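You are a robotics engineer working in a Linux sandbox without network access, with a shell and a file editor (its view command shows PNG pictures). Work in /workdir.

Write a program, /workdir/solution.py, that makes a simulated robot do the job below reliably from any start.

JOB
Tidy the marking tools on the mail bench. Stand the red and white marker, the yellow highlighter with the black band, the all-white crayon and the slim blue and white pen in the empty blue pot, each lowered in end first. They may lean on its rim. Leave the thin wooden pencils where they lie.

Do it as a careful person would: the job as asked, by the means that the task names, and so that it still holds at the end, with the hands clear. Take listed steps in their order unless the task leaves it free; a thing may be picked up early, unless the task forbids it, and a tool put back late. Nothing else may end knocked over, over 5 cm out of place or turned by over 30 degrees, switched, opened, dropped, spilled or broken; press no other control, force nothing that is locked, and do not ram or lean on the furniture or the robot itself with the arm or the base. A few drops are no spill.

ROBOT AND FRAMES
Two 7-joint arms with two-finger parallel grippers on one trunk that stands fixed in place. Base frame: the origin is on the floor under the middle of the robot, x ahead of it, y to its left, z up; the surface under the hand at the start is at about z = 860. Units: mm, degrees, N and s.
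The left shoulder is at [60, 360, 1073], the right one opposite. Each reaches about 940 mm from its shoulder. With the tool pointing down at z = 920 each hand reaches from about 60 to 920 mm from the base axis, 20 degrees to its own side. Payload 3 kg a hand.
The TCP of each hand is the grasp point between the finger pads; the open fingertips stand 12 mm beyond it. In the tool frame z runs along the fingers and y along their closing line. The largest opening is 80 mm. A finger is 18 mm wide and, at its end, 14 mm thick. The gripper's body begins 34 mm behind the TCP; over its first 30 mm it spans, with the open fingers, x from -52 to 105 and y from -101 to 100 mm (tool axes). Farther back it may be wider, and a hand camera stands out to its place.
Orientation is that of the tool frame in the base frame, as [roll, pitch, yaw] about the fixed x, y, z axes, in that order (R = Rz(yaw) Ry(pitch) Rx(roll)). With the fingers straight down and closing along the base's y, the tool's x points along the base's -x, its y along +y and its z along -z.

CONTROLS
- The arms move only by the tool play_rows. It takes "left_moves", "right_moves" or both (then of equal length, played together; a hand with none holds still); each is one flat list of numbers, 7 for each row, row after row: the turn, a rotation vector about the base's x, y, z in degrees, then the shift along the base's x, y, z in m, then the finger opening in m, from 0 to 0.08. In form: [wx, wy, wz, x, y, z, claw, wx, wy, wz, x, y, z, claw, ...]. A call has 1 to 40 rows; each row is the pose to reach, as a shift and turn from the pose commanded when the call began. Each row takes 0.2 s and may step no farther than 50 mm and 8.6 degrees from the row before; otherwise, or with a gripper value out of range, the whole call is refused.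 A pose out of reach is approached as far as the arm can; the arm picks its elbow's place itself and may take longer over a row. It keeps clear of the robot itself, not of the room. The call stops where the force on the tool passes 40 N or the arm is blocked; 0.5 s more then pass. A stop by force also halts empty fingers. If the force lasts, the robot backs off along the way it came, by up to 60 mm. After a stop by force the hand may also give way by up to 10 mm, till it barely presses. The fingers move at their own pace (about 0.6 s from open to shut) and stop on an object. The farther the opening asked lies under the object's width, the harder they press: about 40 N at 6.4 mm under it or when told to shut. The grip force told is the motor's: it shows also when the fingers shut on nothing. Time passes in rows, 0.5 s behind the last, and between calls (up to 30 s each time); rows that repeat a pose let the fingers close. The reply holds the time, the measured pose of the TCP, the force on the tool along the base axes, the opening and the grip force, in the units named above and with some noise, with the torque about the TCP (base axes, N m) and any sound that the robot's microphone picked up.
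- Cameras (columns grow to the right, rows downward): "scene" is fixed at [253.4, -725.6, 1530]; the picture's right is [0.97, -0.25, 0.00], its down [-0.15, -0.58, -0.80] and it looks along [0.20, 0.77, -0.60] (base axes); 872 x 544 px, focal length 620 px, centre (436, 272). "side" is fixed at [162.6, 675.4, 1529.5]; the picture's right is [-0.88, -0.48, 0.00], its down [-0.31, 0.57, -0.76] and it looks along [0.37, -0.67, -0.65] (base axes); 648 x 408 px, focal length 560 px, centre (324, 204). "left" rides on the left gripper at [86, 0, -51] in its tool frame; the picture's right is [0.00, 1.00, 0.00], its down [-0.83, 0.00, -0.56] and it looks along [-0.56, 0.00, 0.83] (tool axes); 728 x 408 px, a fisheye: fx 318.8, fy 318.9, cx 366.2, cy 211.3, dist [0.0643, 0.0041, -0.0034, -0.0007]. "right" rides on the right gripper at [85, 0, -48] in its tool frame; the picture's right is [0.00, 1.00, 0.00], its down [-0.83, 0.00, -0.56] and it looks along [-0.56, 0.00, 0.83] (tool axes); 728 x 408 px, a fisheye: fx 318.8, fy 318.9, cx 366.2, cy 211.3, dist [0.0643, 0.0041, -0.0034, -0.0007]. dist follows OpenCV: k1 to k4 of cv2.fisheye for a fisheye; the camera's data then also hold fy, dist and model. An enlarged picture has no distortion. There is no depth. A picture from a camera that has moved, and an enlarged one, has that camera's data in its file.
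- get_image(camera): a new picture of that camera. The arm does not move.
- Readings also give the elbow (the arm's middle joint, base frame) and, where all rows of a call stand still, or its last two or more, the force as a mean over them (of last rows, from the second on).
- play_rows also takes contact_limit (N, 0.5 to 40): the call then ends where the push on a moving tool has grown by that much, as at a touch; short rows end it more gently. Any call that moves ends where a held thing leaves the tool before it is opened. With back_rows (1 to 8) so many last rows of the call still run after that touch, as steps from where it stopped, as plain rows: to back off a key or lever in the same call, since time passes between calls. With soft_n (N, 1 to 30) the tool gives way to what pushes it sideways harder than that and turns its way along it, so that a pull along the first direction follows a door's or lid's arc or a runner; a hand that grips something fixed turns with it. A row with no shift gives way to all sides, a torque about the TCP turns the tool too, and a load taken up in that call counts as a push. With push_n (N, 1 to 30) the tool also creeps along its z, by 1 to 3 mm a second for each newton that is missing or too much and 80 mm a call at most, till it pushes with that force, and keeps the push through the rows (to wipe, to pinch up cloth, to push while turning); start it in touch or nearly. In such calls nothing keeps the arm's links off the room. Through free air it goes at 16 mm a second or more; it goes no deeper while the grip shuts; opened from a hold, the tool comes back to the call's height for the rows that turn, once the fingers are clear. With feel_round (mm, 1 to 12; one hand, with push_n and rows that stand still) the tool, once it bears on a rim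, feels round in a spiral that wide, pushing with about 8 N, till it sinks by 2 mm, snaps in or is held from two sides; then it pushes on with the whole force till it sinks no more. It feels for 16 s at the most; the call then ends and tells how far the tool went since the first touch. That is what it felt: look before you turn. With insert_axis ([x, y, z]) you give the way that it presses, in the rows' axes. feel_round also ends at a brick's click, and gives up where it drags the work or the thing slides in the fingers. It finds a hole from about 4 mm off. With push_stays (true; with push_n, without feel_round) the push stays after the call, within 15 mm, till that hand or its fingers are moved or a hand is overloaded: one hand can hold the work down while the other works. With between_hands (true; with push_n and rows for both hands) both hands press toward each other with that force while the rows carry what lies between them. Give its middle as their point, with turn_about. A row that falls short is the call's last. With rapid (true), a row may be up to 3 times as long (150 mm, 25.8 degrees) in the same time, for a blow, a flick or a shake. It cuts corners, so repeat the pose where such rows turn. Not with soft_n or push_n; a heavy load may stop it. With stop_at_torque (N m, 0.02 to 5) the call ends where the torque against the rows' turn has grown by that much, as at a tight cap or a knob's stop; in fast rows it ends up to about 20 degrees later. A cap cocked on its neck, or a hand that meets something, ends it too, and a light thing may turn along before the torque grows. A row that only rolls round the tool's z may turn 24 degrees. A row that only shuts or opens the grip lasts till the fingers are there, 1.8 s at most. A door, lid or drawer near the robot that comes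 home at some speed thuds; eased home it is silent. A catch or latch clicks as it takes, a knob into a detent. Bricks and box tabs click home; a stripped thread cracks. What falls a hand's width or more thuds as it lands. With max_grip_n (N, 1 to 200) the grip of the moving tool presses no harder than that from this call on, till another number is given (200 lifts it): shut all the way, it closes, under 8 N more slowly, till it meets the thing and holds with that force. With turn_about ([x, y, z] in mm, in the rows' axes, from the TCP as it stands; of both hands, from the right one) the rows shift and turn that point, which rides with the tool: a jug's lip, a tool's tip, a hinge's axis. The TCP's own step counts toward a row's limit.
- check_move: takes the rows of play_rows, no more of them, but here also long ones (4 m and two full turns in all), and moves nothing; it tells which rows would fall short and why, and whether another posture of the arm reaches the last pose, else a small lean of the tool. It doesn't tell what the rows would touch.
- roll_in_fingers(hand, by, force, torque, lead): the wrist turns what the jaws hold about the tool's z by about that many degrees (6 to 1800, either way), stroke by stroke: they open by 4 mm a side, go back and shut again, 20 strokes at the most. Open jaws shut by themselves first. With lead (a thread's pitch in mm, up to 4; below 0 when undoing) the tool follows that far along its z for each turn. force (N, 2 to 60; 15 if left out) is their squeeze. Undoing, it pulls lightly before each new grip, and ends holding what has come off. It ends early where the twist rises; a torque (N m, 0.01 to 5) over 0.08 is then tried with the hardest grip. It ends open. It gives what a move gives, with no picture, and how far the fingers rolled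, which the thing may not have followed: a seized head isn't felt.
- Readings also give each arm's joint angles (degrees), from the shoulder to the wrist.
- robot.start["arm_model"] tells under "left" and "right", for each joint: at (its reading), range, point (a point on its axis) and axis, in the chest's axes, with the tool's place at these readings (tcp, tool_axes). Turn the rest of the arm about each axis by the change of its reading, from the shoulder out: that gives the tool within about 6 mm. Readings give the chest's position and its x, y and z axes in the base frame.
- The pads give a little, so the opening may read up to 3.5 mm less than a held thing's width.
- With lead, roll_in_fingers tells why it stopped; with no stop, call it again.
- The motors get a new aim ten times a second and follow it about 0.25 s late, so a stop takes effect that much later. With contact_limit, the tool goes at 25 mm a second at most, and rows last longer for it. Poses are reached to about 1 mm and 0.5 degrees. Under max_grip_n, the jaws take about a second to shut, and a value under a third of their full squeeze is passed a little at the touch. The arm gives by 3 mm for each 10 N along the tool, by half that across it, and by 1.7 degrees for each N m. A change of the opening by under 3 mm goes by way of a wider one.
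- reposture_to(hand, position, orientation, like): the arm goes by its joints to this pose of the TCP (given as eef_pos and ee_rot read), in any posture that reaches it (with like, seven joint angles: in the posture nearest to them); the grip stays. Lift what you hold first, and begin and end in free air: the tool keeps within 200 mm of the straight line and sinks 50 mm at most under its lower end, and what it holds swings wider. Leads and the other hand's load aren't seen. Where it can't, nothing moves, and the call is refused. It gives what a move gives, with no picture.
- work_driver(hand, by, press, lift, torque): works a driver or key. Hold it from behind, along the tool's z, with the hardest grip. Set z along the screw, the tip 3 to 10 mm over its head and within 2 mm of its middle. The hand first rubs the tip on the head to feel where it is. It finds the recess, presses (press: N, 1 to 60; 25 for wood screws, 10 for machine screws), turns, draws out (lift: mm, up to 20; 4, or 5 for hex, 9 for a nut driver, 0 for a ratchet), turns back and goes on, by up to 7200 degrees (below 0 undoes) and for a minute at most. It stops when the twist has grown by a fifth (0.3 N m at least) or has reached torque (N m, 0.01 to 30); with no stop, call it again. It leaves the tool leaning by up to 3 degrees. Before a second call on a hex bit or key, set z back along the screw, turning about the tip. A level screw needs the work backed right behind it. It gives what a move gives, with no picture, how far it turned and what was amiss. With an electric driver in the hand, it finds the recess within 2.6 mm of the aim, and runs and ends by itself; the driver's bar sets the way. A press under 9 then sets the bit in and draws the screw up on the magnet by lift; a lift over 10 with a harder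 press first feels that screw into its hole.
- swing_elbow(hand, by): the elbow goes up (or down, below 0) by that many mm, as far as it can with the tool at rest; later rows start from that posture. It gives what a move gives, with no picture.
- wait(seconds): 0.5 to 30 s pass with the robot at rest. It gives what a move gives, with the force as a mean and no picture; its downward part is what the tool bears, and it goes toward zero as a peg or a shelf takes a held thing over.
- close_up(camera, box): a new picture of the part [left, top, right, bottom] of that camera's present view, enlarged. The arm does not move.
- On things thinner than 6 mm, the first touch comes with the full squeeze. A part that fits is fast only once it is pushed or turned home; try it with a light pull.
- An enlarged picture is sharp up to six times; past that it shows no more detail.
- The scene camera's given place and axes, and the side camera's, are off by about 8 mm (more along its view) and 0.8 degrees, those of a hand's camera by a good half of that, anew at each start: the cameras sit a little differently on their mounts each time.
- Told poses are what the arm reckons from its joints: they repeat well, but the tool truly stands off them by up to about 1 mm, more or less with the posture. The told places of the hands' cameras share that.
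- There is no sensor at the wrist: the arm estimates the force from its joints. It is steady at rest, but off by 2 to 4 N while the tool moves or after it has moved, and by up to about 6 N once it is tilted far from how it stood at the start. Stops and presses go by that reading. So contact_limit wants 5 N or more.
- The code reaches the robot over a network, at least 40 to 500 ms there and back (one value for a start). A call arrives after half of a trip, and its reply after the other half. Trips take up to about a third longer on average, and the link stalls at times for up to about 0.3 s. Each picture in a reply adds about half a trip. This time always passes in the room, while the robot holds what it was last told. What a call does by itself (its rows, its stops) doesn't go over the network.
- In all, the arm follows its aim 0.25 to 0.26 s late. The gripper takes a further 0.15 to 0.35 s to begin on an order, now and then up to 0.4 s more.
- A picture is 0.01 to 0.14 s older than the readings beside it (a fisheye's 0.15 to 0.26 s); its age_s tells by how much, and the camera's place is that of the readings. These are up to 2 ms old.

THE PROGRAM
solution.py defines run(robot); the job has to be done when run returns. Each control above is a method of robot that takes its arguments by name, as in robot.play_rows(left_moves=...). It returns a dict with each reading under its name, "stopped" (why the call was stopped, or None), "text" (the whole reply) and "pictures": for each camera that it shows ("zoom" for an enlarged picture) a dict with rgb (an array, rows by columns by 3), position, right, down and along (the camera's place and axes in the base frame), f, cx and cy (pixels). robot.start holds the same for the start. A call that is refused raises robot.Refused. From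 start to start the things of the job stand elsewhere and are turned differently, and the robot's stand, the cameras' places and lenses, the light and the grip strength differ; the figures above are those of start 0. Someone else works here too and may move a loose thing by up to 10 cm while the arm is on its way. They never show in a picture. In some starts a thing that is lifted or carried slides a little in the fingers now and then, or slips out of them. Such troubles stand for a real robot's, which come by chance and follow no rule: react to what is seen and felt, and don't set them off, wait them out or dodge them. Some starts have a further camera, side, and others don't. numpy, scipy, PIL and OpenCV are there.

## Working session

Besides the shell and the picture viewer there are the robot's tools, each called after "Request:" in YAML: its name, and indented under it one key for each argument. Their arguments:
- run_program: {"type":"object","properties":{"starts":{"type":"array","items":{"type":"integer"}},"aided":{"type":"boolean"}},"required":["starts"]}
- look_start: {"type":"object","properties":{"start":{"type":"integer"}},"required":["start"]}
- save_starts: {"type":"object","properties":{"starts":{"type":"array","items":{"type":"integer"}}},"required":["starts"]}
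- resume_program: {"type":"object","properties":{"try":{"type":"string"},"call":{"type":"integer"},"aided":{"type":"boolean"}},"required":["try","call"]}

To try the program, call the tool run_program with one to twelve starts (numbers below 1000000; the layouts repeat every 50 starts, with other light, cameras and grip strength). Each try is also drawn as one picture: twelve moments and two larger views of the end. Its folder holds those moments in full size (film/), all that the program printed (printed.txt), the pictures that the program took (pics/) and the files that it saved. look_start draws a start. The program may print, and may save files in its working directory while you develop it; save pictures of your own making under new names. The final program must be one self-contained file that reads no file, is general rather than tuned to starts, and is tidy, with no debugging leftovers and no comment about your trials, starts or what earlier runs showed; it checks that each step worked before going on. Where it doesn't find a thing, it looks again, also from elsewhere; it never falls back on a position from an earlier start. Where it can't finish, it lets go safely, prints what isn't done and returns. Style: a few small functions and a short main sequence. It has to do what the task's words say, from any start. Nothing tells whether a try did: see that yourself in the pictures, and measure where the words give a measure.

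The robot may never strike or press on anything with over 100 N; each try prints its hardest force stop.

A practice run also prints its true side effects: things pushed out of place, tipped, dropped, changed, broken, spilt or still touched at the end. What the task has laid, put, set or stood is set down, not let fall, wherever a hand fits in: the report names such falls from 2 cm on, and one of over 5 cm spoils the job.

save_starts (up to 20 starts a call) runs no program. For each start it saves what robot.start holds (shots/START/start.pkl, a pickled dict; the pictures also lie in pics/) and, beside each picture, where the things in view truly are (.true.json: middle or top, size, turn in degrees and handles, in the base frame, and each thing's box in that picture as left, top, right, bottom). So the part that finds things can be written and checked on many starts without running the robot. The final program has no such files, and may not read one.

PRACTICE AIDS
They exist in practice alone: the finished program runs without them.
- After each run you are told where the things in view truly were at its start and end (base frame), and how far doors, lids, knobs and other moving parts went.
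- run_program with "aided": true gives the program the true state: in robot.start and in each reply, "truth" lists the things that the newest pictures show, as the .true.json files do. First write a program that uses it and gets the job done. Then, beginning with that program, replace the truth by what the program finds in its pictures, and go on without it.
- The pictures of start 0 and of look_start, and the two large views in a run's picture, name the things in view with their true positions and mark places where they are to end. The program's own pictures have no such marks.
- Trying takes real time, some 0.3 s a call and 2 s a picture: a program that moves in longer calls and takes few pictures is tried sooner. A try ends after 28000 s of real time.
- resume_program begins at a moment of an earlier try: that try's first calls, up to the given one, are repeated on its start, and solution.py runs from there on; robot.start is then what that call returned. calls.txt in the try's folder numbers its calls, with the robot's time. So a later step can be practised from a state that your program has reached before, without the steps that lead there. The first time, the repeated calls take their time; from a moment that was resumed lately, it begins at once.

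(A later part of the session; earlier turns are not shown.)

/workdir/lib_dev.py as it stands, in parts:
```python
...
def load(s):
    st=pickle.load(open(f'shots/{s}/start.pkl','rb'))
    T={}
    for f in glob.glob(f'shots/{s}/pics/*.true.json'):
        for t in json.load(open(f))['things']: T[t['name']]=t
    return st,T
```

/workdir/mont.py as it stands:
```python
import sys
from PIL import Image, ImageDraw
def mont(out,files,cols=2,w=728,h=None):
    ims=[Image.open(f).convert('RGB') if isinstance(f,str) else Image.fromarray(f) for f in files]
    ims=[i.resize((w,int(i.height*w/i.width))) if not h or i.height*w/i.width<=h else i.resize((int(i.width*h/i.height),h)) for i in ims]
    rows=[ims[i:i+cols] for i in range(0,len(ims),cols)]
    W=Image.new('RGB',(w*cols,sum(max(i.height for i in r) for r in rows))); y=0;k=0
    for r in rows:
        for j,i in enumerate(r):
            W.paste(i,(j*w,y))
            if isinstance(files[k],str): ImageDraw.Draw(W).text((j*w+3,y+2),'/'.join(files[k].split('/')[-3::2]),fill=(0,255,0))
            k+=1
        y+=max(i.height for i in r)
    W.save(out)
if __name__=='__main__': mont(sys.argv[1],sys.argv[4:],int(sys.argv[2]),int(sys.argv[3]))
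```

```bash
cd /workdir; sed -e 's/stopped in row.*as the tool got/STOP/' -e 's/\.0//g' -e 's/, \[1[13]5, [0-9]*, [0-9]*\]//' runs/003_start1/printed.txt | head -40; sed -e 's/stopped in row.*as the tool got/STOP/' -e 's/\.0//g' -e 's/, \[1[13]5, [0-9]*, [0-9]*\]//' runs/003_start[02]/printed.txt | grep -E "^[a-z]|shut| in |open|top"; ls runs/003_start0/pics/*.png | xargs -n1 basename | tr '\n' ' '; python3 -c "
import json
print([(i+5,e['tag']) for i,e in enumerate(json.load(open('runs/003_start0/log.json')))][:20])"
```

```text
marker right cands 15 6 spare 23.742450619276497 [542. -13. 875. 180. -35. 212.] [ 378. -135.  979.  182.   50.  302.] [  34.  -11.  -18.  150.   51.   66. -137.]
   up 17.3 True None [ 0.   0.5 -0.2 -0.2 -0.1  0. ] 35.6 [-0.1, -1.5, 0.9] ('marker', [502, -38, 868], -148, 0, [860, 876]) [391, -145, 905] []
   low 19 True None [ 0.4 -1.2  0.  -0.4 -0.3  0.1] 35.6 [0.5, -1, 1] ('marker', [502, -38, 868], -148, 0, [860, 876]) [391, -145, 905] []
   down 22.1 True None [-0.3  0.4  0.7  0.   0.1  0.3] 35.6 [-1.1, 0.1, 1.4] ('marker', [502, -38, 868], -148, 0, [860, 876]) [391, -145, 905] []
   shut 23.2 True None  12.1 [-0.6, 0.4, 2.1] ('marker', [502, -38, 868], -148, 0, [860, 876]) [391, -145, 905] []
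   lift 25.2 True None [ 0.2 -0.1  0.   0.   0.4 -0.2] 12.1 [-2.2, -1.1, 2.2] ('marker', [502, -38, 1047], -148, 0, [1039, 1056]) [391, -145, 905] []
   hi 29.5 True None [ 0.1  0.2  0.   0.1 -0.4 -0.1] 12.1 [4, -0.6, 2.1] ('marker', [368, -122, 1081], -47, 85, [1012, 1149]) [391, -145, 905] []
   mid 32.1 True None [-0.5  0.1 -0.3 -0.4  0.1 -0.4] 12.1 [1.8, 1.2, 4.3] ('marker', [373, -128, 991], -49, 85, [923, 1059]) [391, -145, 905] []
   in 35.4 False STOP [ 0.1 -0.3  4.9  0.2 -0.3  0.2] 12.1 [0.7, -0.4, 2.9] ('marker', [378, -132, 932], -46, 85, [864, 1000]) [391, -145, 905] []
[  36.5  -11.6  -20.1  150.4   50.8   64.9 -136.3]
   open 36.4 True None  26.1 [0.8, 0, 3.1] ('marker', [382, -135, 932], -56, 89, [864, 999]) [391, -145, 905] []
   back 38 True None [-0.4 -0.3  0.3  0.  -0.1  0. ] 26.1 [2, 2, 2.3] ('marker', [383, -138, 932], 120, 91, [864, 999]) [391, -145, 905] []
   top 41.1 True None [ 0.6  0.9 -0.6 -0.1  0.3  0. ] 79.5 [-0.7, -1, -1.7] ('marker', [382, -136, 931], 48, 90, [864, 999]) [391, -145, 905] []
   park 44.2 True None [-0.5 -0.9 -0.1  0.  -0.2  0.1] 79.5 [0.8, -0.2, -1] ('marker', [382, -136, 931], 48, 90, [864, 999]) [391, -145, 905] []
highlighter right cands 30 0 spare -0.757830289707556 [ 354. -327.  875.  180.  -45.   69.] [ 375. -169.  978.  185.   48.  274.] [  67.  -42.  -53.  170.   35.   22. -106.]
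   up 50.7 True None [ 0.   0.1  0.2  0.5  0.1 -0.5] 35.6 [2.8, 1.4, -0.4] ('highlighter', [371, -283, 867], 69, 0, [860, 875]) [391, -145, 905] []
   low 52.4 True None [-0.6  0.4 -0.2 -0.2  0.1  0.2] 35.6 [1.2, 1.8, 0.1] ('highlighter', [371, -283, 867], 69, 0, [860, 875]) [391, -145, 905] []
   down 55.5 True None [ 0.7 -0.3  0.8 -0.2  0.1  0.2] 35.6 [2.9, 0.2, 1.5] ('highlighter', [371, -283, 867], 69, 0, [860, 875]) [391, -145, 905] []
   shut 56.7 True None  11.3 [2.5, 0.8, 2] ('highlighter', [372, -283, 868], 69, 0, [860, 875]) [391, -145, 905] []
   lift 58.6 True None [-0.6 -0.1  0.  -0.2 -0.2  0.3] 11.3 [1.5, 0.9, -0.5] ('highlighter', [370, -283, 1047], 69, 0, [1039, 1055]) [391, -145, 905] []
   hi 65.7 True None [ 0.6  0.1  0.  -0.1  0.3 -0.5] 11.3 [2.9, 0.5, 2] ('highlighter', [369, -167, 1081], 45, 94, [1013, 1149]) [391, -145, 905] []
   mid 68.2 True None [-0.   0.3 -0.3 -0.1 -0.1  0.1] 11.3 [2.9, -0.6, 0.9] ('highlighter', [374, -162, 990], 41, 93, [922, 1058]) [391, -145, 905] []
   in 71.4 False STOP [-0.1 -0.7  4.6 -0.1 -0.2  0.1] 11.3 [1.5, 1.4, 2.6] ('highlighter', [378, -159, 932], 41, 93, [864, 1000]) [391, -145, 905] []
[  28.8  -26.6  -11.5  166.1   68.    43.2 -127.6]
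   open 72.6 True None  25.3 [0.8, 1.7, 1.4] ('highlighter', [382, -156, 932], -5, 90, [864, 999]) [391, -145, 905] []
   back 74.2 True None [-0.5 -0.1  0.2  0.   0.   0. ] 25.3 [1.2, 1.7, 0.8] ('highlighter', [385, -156, 932], 173, 90, [864, 999]) [391, -145, 905] []
   top 77.3 True None [ 0.4  0.2  0.2  0.3  0.1 -0.3] 80 [1, -1.4, 0.8] ('highlighter', [383, -156, 931], 4, 90, [864, 999]) [391, -145, 905] []
   park 80.4 True None [-0.9 -0.1 -0.2 -0.1 -0.1  0.1] 80 [1.9, 1.1, 0.9] ('highlighter', [383, -156, 931], 4, 90, [864, 999]) [391, -145, 905] []
lumber crayon right cands 60 0 spare -4.736155393109982 [ 281. -174.  875.  180.  -45.   93.] [ 407. -169.  967.  175.   48.  266.] [  18.  -16.   -4.  158.   67.   52. -126.]
   up 86.4 True None [ 0.4  0.5 -0.1 -0.2 -0.1  0.1] 36.2 [1.7, 0.1, 1.3] ('lumber crayon', [279, -128, 867], -87, 0, [860, 875]) [391, -145, 905] []
   low 88 False None [ 1.7  0.  97.8  0.   0.2  0.1] 36.2 [1.2, -0.7, 1.5] ('lumber crayon', [279, -128, 867], -87, 0, [860, 875]) [391, -145, 905] []
   down 89.1 False None [ 2.800e+00 -600e-01  1.438e+02  200e-01  100e-01  000e+00] 36.2 [1.3, -0.2, 2] ('lumber crayon', [279, -128, 867], -87, 0, [860, 875]) [391, -145, 905] []
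   shut 90.3 True None  0 [0.4, 0.2, 2.7] ('lumber crayon', [279, -128, 867], -87, 0, [860, 875]) [391, -145, 905] []
   lift 91.4 True None [ 0.1 -0.1  0.2  0.2  0.1  0. ] 0 [2.7, 0.6, 0.4] ('lumber crayon', [279, -128, 867], -87, 0, [860, 875]) [391, -145, 905] []
   hi 97.8 True None [-0.   0.  -0.4  0.2  0.4  0.3] 0 [3.3, 2.4, 2.6] ('lumber crayon', [279, -128, 867], -87, 0, [860, 875]) [391, -145, 905] []
   mid 100.2 True None [ 0.   0.1  0.   0.  -0.1  0.1] 0 [2.5, 0.7, 3.4] ('lumber crayon', [279, -128, 867], -87, 0, [860, 875]) [391, -145, 905] []
   in 103.6 False STOP [-0.2  0.1  2.2  0.1 -0.1  0.1] 0 [0.3, 1.7, 2.7] ('lumber crayon', [279, -128, 867], -87, 0, [860, 875]) [391, -145, 905] []
[ -36.4  -23.2   48.8  156.8   78.1   67.9 -130.7]
   open 104.8 True None  24 [2.6, 0.2, 3] ('lumber crayon', [279, -128, 867], -87, 0, [860, 875]) [391, -145, 905] []
   back 106.4 True None [-0.   0.3 -0.7  0.  -0.1  0. ] 24 [2.8, 1.7, 0.6] ('lumber crayon', [279, -128, 867], -87, 0, [860, 875]) [391, -145, 905] []
marker right cands 30 19 spare 22.399210518957375 [ 400. -201.  875.  180.  -45.  285.] [310.  -3. 979. 182.  40. 301.] [  51.  -13.   -6.  152.   58.   45. -120.]
   shut 22.4 True None  12.2 [0, -2.7, 2.4] ('marker', [412, -247, 868], 105, 0, [860, 876]) [323, -13, 905] []
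   in 33.5 False STOP [-0.3  0.5  4.9  0.1  0.3 -0. ] 12.2 [1.9, 0, -2] ('marker', [309, 1, 932], 133, 85, [864, 1000]) [323, -13, 905] []
   open 34.7 True None  26.2 [1.7, 1.7, -2.8] ('marker', [313, -4, 932], -60, 90, [864, 999]) [323, -13, 905] []
   top 38.9 True None [ 0.3  0.3 -0.6  0.   0.2 -0.1] 80.1 [1.8, -1.9, 3.5] ('marker', [313, -3, 931], -106, 90, [864, 999]) [323, -13, 905] []
highlighter right cands 15 7 spare 17.635708333907218 [466.  14. 875. 180. -45. 291.] [311. -36. 978. 187.  46. 305.] [  51.  -16.  -12.  156.   64.   48. -131.]
   shut 51.9 True None  11.4 [-0.6, -2.2, 2.4] ('highlighter', [482, -30, 868], -69, 0, [860, 875]) [323, -13, 905] []
   in 63.2 False STOP [-0.3 -0.1  5.  -0.3 -0.1 -0.2] 11.4 [1.7, 1.5, -2] ('highlighter', [309, -27, 932], 45, 91, [864, 1000]) [323, -13, 905] []
   open 64.4 True None  25.3 [1, 2.1, -4.3] ('highlighter', [312, -24, 932], 26, 90, [864, 999]) [323, -13, 905] []
   top 69.1 True None [ 0.   0.2  0.3 -0.3  0.3 -0.1] 79.6 [0.5, -1.7, 0.3] ('highlighter', [315, -23, 931], 30, 90, [864, 999]) [323, -13, 905] []
lumber crayon left cands 60 18 spare 23.221383106766268 [370. 269. 875. 180. -45. 223.] [339. -21. 968. 185.  41.  93.] [  50.   -9.    2.  151.   81.   27. -108.]
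   shut 83.8 True None  12.2 [2.9, 1.6, -0.9] ('lumber crayon', [336, 237, 868], 43, 1, [860, 875]) [323, -13, 905] []
   in 95.1 False STOP [ 3.6 -2.8 48.  -0.   0.   0.1] 12.2 [0.1, 2.2, -1.8] ('lumber crayon', [339, -28, 966], -44, 87, [908, 1024]) [323, -13, 905] []
   open 96.3 True None  24.1 [0.5, 2.5, -1.6] ('lumber crayon', [338, -28, 922], -55, 87, [864, 980]) [323, -13, 905] []
   top 100.8 True None [ 0.4 -0.5 -0.1 -0.3  0.   0.5] 80.1 [1, -1.6, 0.5] ('lumber crayon', [336, -25, 921], 103, 90, [864, 979]) [323, -13, 905] []
pen left cands 60 29 spare 17.589288781386756 [522.  71. 875. 180. -45. 132.] [339.  14. 980. 185.  48.  94.] [  58.  -15.  -12.  156.   86.   31. -118.]
   shut 114.2 True None  6.1 [-0.8, 0.6, 2.5] ('pen', [489, 108, 865], -48, 0, [860, 869]) [323, -13, 905] []
   in 125.8 False STOP [ 0.5 -0.8  4.7 -0.5  0.1 -0.5] 6.1 [0.3, 3.3, -0.7] ('pen', [337, -2, 932], 44, 93, [864, 999]) [323, -13, 905] []
   open 126.9 True None  19.2 [0.1, 3, -1.7] ('pen', [346, -9, 931], -14, 87, [864, 998]) [323, -13, 905] []
   top 131.6 True None [ 0.5  0.2 -0.8 -0.2  0.   0.1] 80.1 [1.3, 1.4, -0.1] ('pen', [346, -9, 931], -14, 87, [864, 998]) [323, -13, 905] []
marker left cands 60 34 spare 23.96233358220158 [298. -55. 875. 180. -45.  88.] [513.  54. 978. 175.  48.  86.] [  22.    3.    5.  136.   76.   42. -126.]
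   shut 26.1 True None  12.2 [2.2, 3.9, 0.2] ('marker', [300, -8, 868], -92, 0, [860, 876]) [529, 31, 905] []
   in 39.4 False STOP [-0.1  0.5  4.5  0.5 -0.2  0.2] 12.2 [1.9, -2.5, 1] ('marker', [515, 44, 932], 132, 93, [864, 1000]) [529, 31, 905] []
   open 40.7 True None  26.3 [2.4, -2.4, 0.3] ('marker', [518, 39, 932], 96, 90, [864, 999]) [529, 31, 905] []
   top 45.9 True None [ 0.1 -0.2  0.1 -0.1 -0.1  0.1] 79.9 [0.9, 2.4, 0.4] ('marker', [518, 39, 931], -95, 90, [864, 999]) [529, 31, 905] []
highlighter right cands 30 12 spare 14.991739900501472 [ 467. -288.  875.  180.  -45.   61.] [513.   7. 978. 185.  48. 274.] [  41.    7.   -8.  130.   80.   39. -123.]
   shut 64.5 True None  11.2 [0.3, -0.9, -3.3] ('highlighter', [490, -246, 868], -119, 0, [860, 875]) [529, 31, 905] []
   in 81.4 False STOP [-0.5  0.   4.2 -0.3 -0.1 -0.1] 11.2 [0.6, 0.2, -1.5] ('highlighter', [515, 18, 932], -136, 93, [864, 1000]) [529, 31, 905] []
   open 83 True None  25.2 [1, 0.1, -1.5] ('highlighter', [518, 23, 932], -177, 90, [864, 999]) [529, 31, 905] []
   top 88.2 True None [ 0.9  0.1 -0.1  0.  -0.1 -0.1] 79.9 [-0.4, 0.6, -2.5] ('highlighter', [519, 23, 931], -153, 90, [864, 999]) [529, 31, 905] []
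lumber crayon right cands 60 18 spare 26.46627099329328 [362.  12. 875. 180. -45. 255.] [545.   6. 967. 175.  48. 266.] [  28.   14.    2.  123.   72.   44. -115.]
   shut 103.7 True None  13.7 [-1, -1.7, 0] ('lumber crayon', [350, -33, 866], 75, 30, [857, 876]) [529, 31, 905] []
   in 115.6 False STOP [ 2.  -2.6 40.1 -0.4 -0.3 -0.3] 13.7 [-0.3, -1.3, -2.3] ('lumber crayon', [543, 16, 956], -37, 95, [898, 1015]) [529, 31, 905] []
   open 116.9 True None  23.8 [-0.1, -0.9, -2.6] ('lumber crayon', [542, 18, 922], -27, 92, [864, 980]) [529, 31, 905] []
   top 122.2 True None [ 0.3  0.5 -0.4 -0.1  0.2 -0.3] 79.9 [-1.3, -1.8, -0.9] ('lumber crayon', [540, 19, 921], -62, 90, [864, 979]) [529, 31, 905] []
pen left cands 90 10 spare 29.43607297080345 [469. 174. 875. 180. -45. 186.] [545.  58. 980. 185.  48.  94.] [  20.    8.    2.  128.   69.   49. -117.]
   shut 138.2 True None  6.5 [1.1, 0.1, 1.2] ('pen', [420, 169, 865], 6, 0, [860, 869]) [529, 31, 905] []
   in 152.7 False STOP [ 0.3  0.7  4.8 -0.3 -0.3 -0.2] 6.5 [1.9, -1.4, 1.7] ('pen', [542, 45, 932], 39, 93, [864, 999]) [529, 31, 905] []
   open 154 True None  19.4 [1.6, -1.5, 1.1] ('pen', [551, 38, 931], -16, 86, [864, 998]) [529, 31, 905] []
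   top 159.3 True None [ 0.2 -0.3  0.1 -0.3  0.2  0.4] 79.9 [1.1, 3.4, -0.2] ('pen', [551, 38, 931], -16, 86, [864, 998]) [529, 31, 905] []
000_left.png 000_right.png 000_scene.png 000_side.png 002_left.png 004_left.png 007_left.png 009_right.png 011_right.png 014_right.png 016_right.png 018_right.png 019_zoom.png 023_right.png 025_right.png 028_right.png 029_left.png 030_zoom.png 036_right.png 039_right.png 040_zoom.png 044_right.png 046_right.png 047_zoom.png 051_right.png 053_right.png 056_right.png 057_left.png 058_zoom.png 064_right.png 067_right.png 068_zoom.png 072_left.png 074_left.png 075_zoom.png 079_left.png 081_left.png 084_left.png 085_right.png 086_zoom.png 092_left.png 094_left.png 095_zoom.png 099_left.png 101_left.png 102_zoom.png 106_left.png 108_left.png 111_left.png 112_right.png 113_zoom.png 119_left.png 121_left.png 122_zoom.png [(5, 'survey'), (6, 'survey'), (7, 'survey'), (8, 'survey'), (9, 'survey'), (10, 'survey'), (11, 'high marker'), (12, 'low marker'), (13, 'lowzoom marker'), (14, 'shut marker'), (15, 'lift marker'), (16, 'held marker'), (17, 'obs marker'), (18, 'obszoom marker'), (19, 'after marker'), (20, 'top marker'), (21, 'topzoom marker'), (22, 'high highlighter'), (23, 'low highlighter'), (24, 'lowzoom highlighter')]
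```

View /workdir/runs/003_start1/film.png

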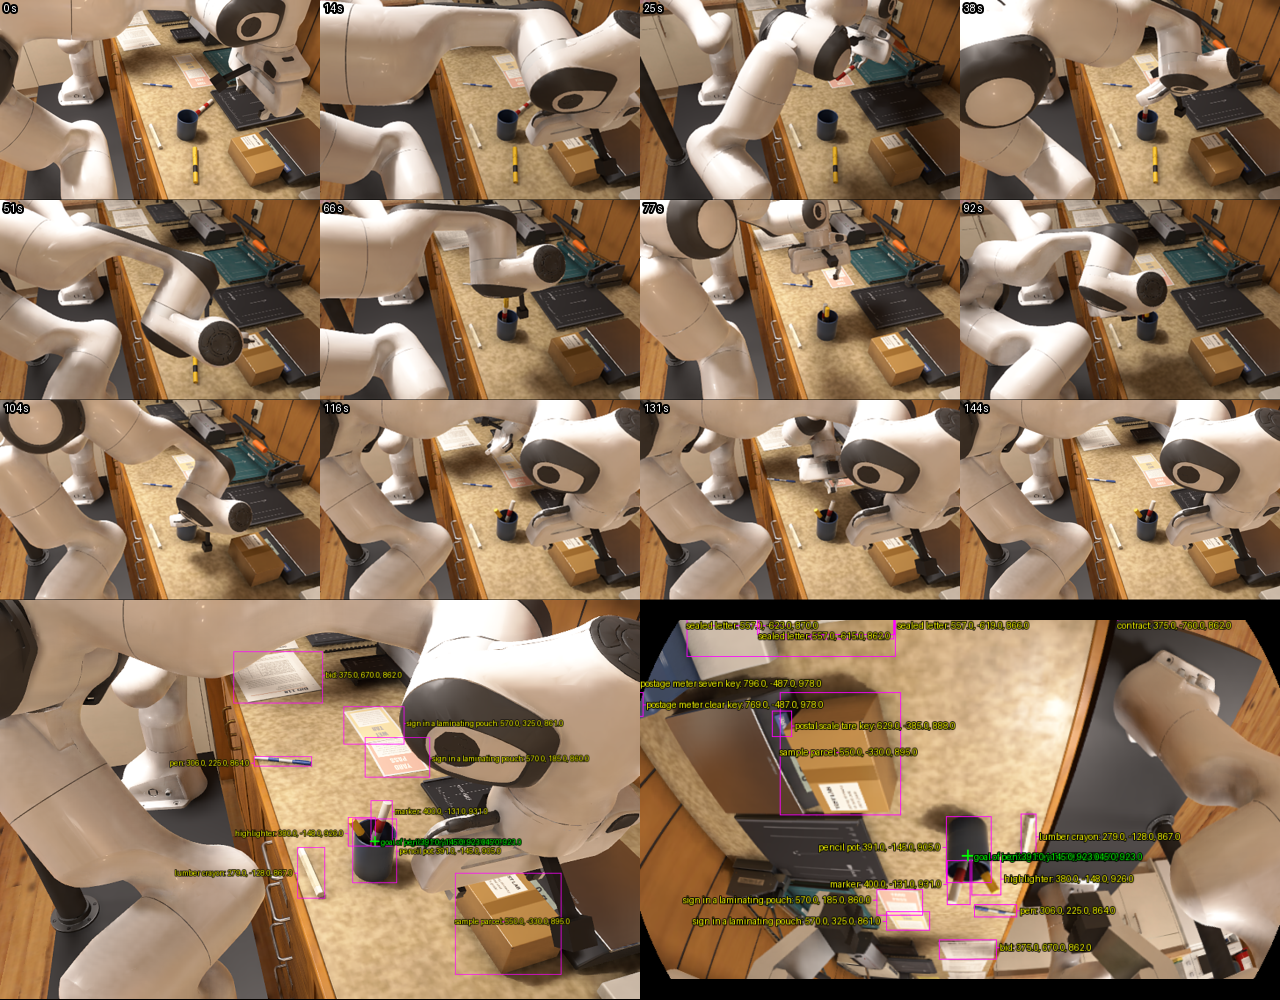

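```bash
cd /workdir; R=runs/003_start0/pics; python3 mont.py pics/a.png 3 600 $R/{002_left,004_left,007_left,009_right,011_right,014_right,072_left,074_left,079_left,081_left,084_left,085_right,092_left,094_left,111_left,086_zoom,095_zoom,122_zoom}.png; python3 mont.py pics/b.png 8 230 $R/{019,047,075,102}_zoom.png runs/003_start3/pics/{019,047,075,102}_zoom.png
```

```text
Traceback (most recent call last):
  File "/workdir/mont.py", line 15, in <module>
    if __name__=='__main__': mont(sys.argv[1],sys.argv[4:],int(sys.argv[2]),int(sys.argv[3]))
                             ~~~~^^^^^^^^^^^^^^^^^^^^^^^^^^^^^^^^^^^^^^^^^^^^^^^^^^^^^^^^^^^^
  File "/workdir/mont.py", line 4, in mont
    ims=[Image.open(f).convert('RGB') if isinstance(f,str) else Image.fromarray(f) for f in files]
         ~~~~~~~~~~^^^
FileNotFoundError: [Errno 2] No such file or directory: 'runs/003_start3/pics/047_zoom.png'
```

View /workdir/pics/a.png

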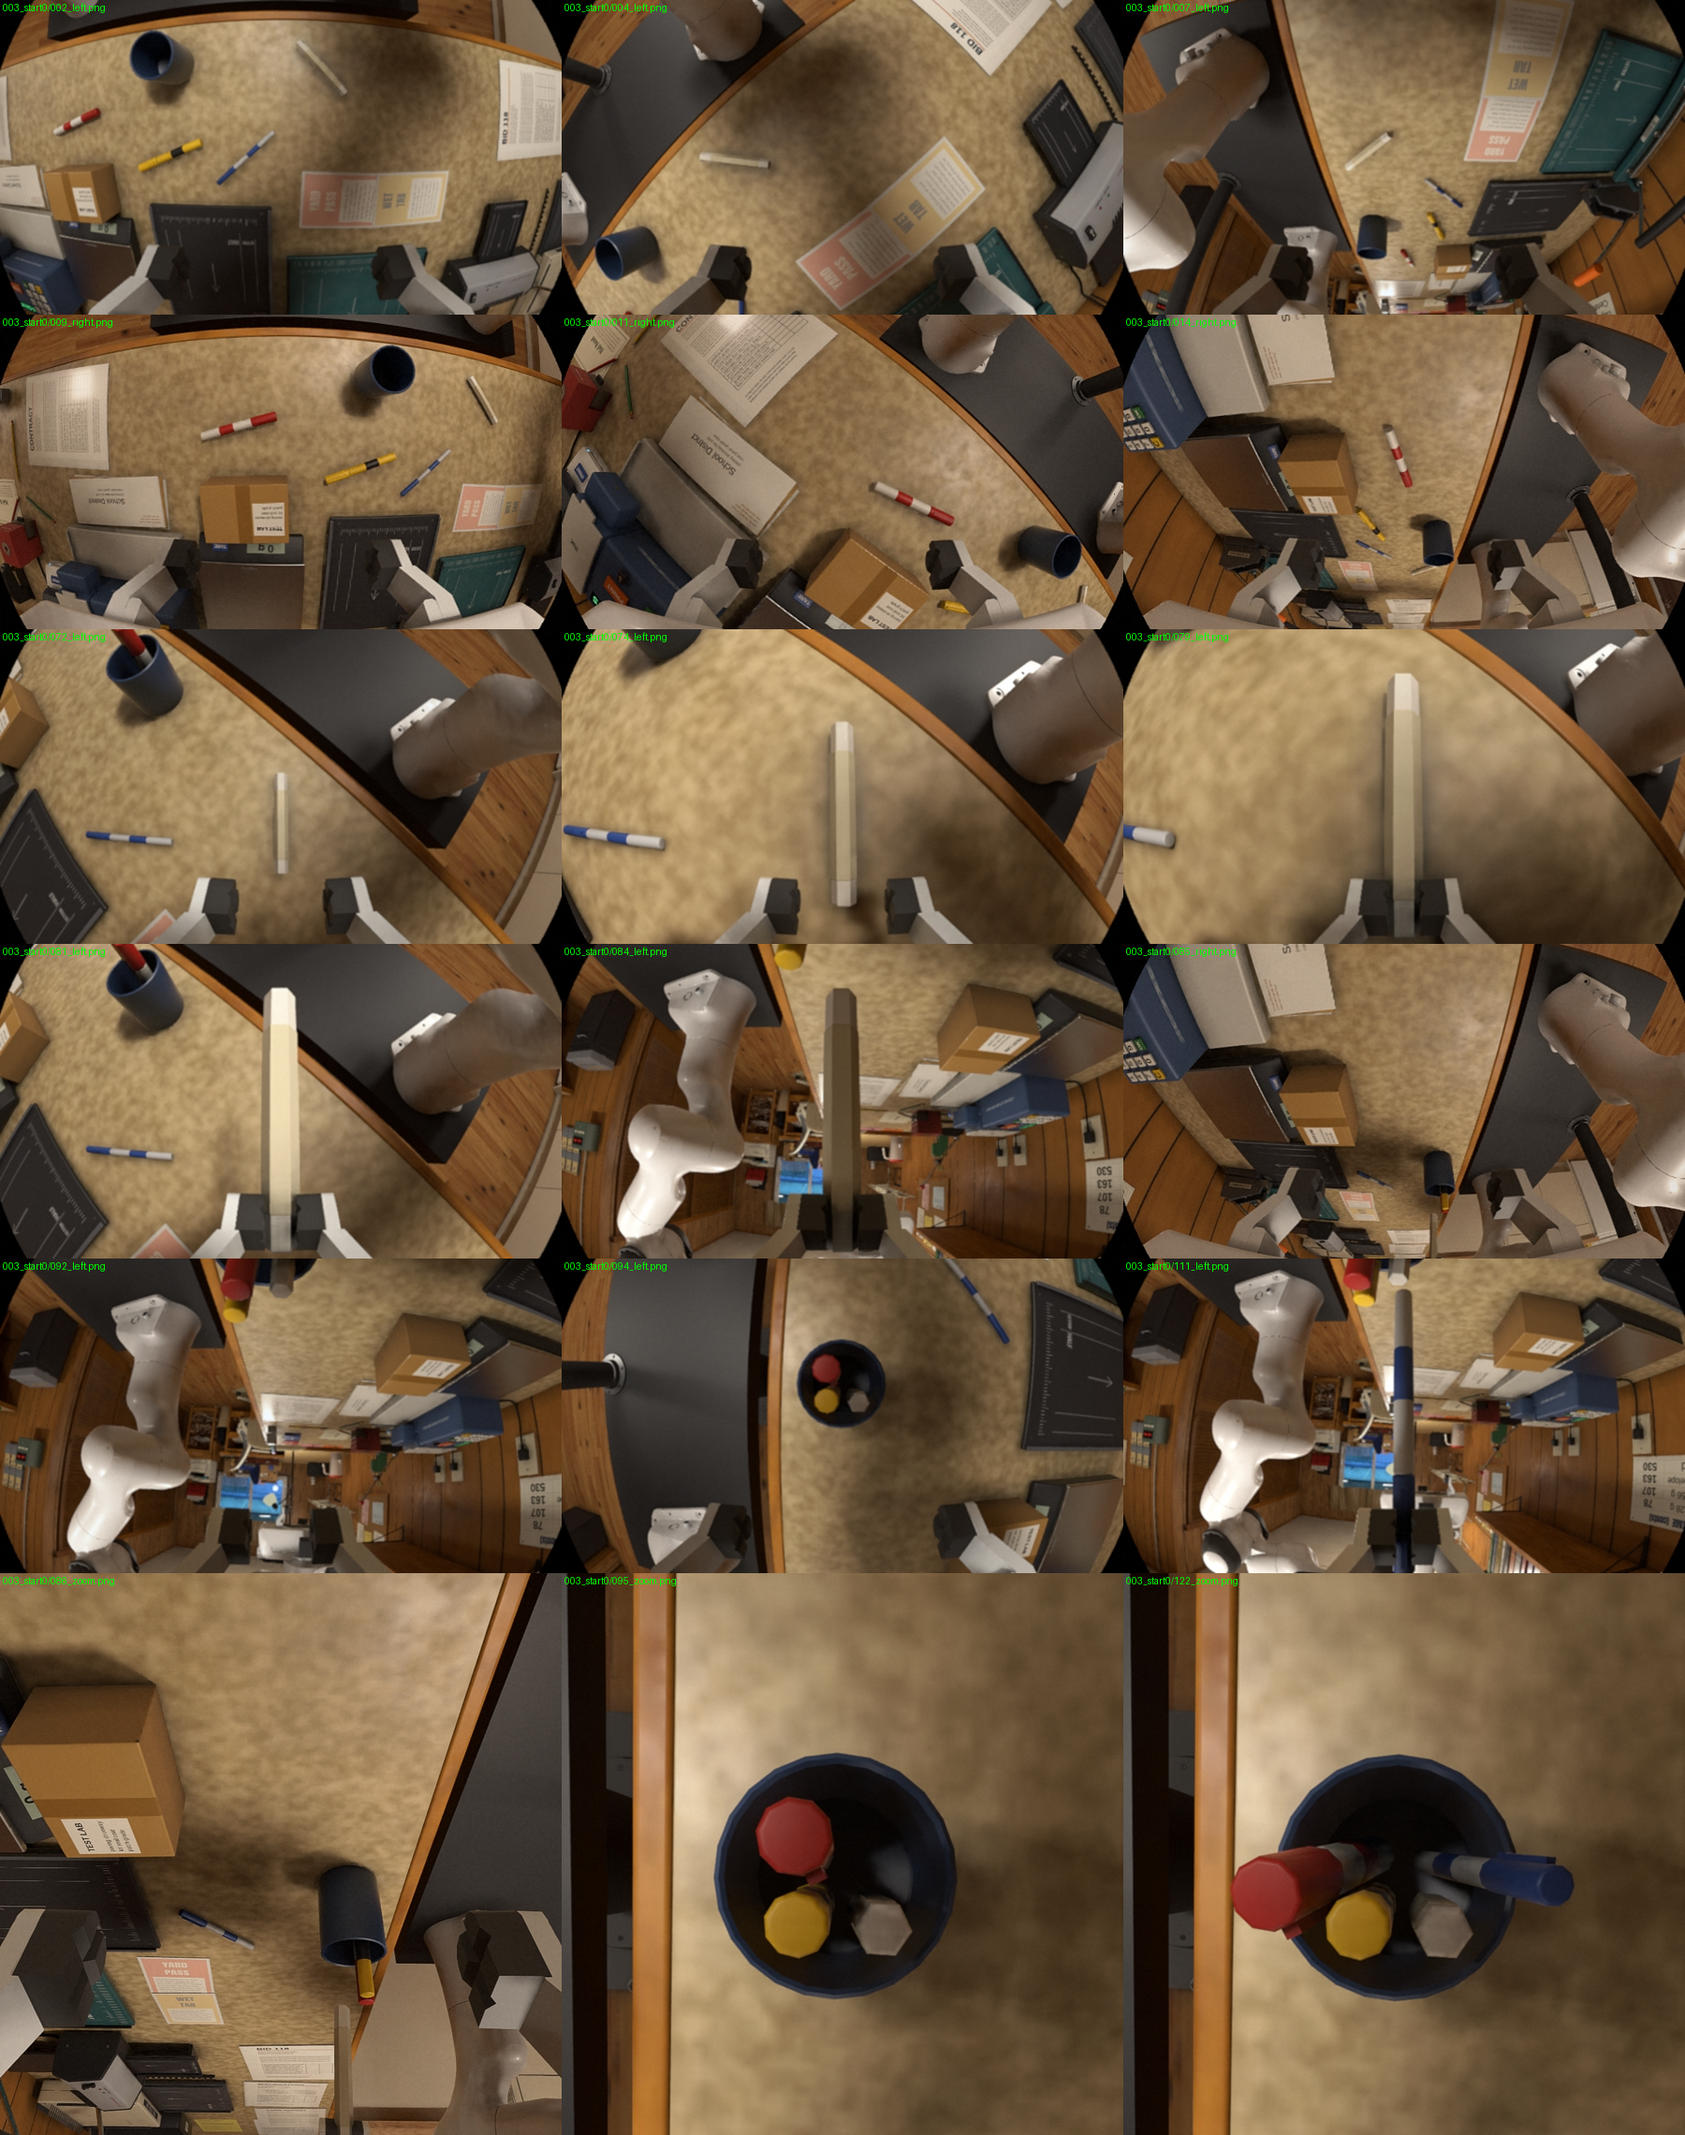

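View /workdir/pics/b.png

```text
The path /workdir/pics/b.png does not exist. Please provide a valid path.
```

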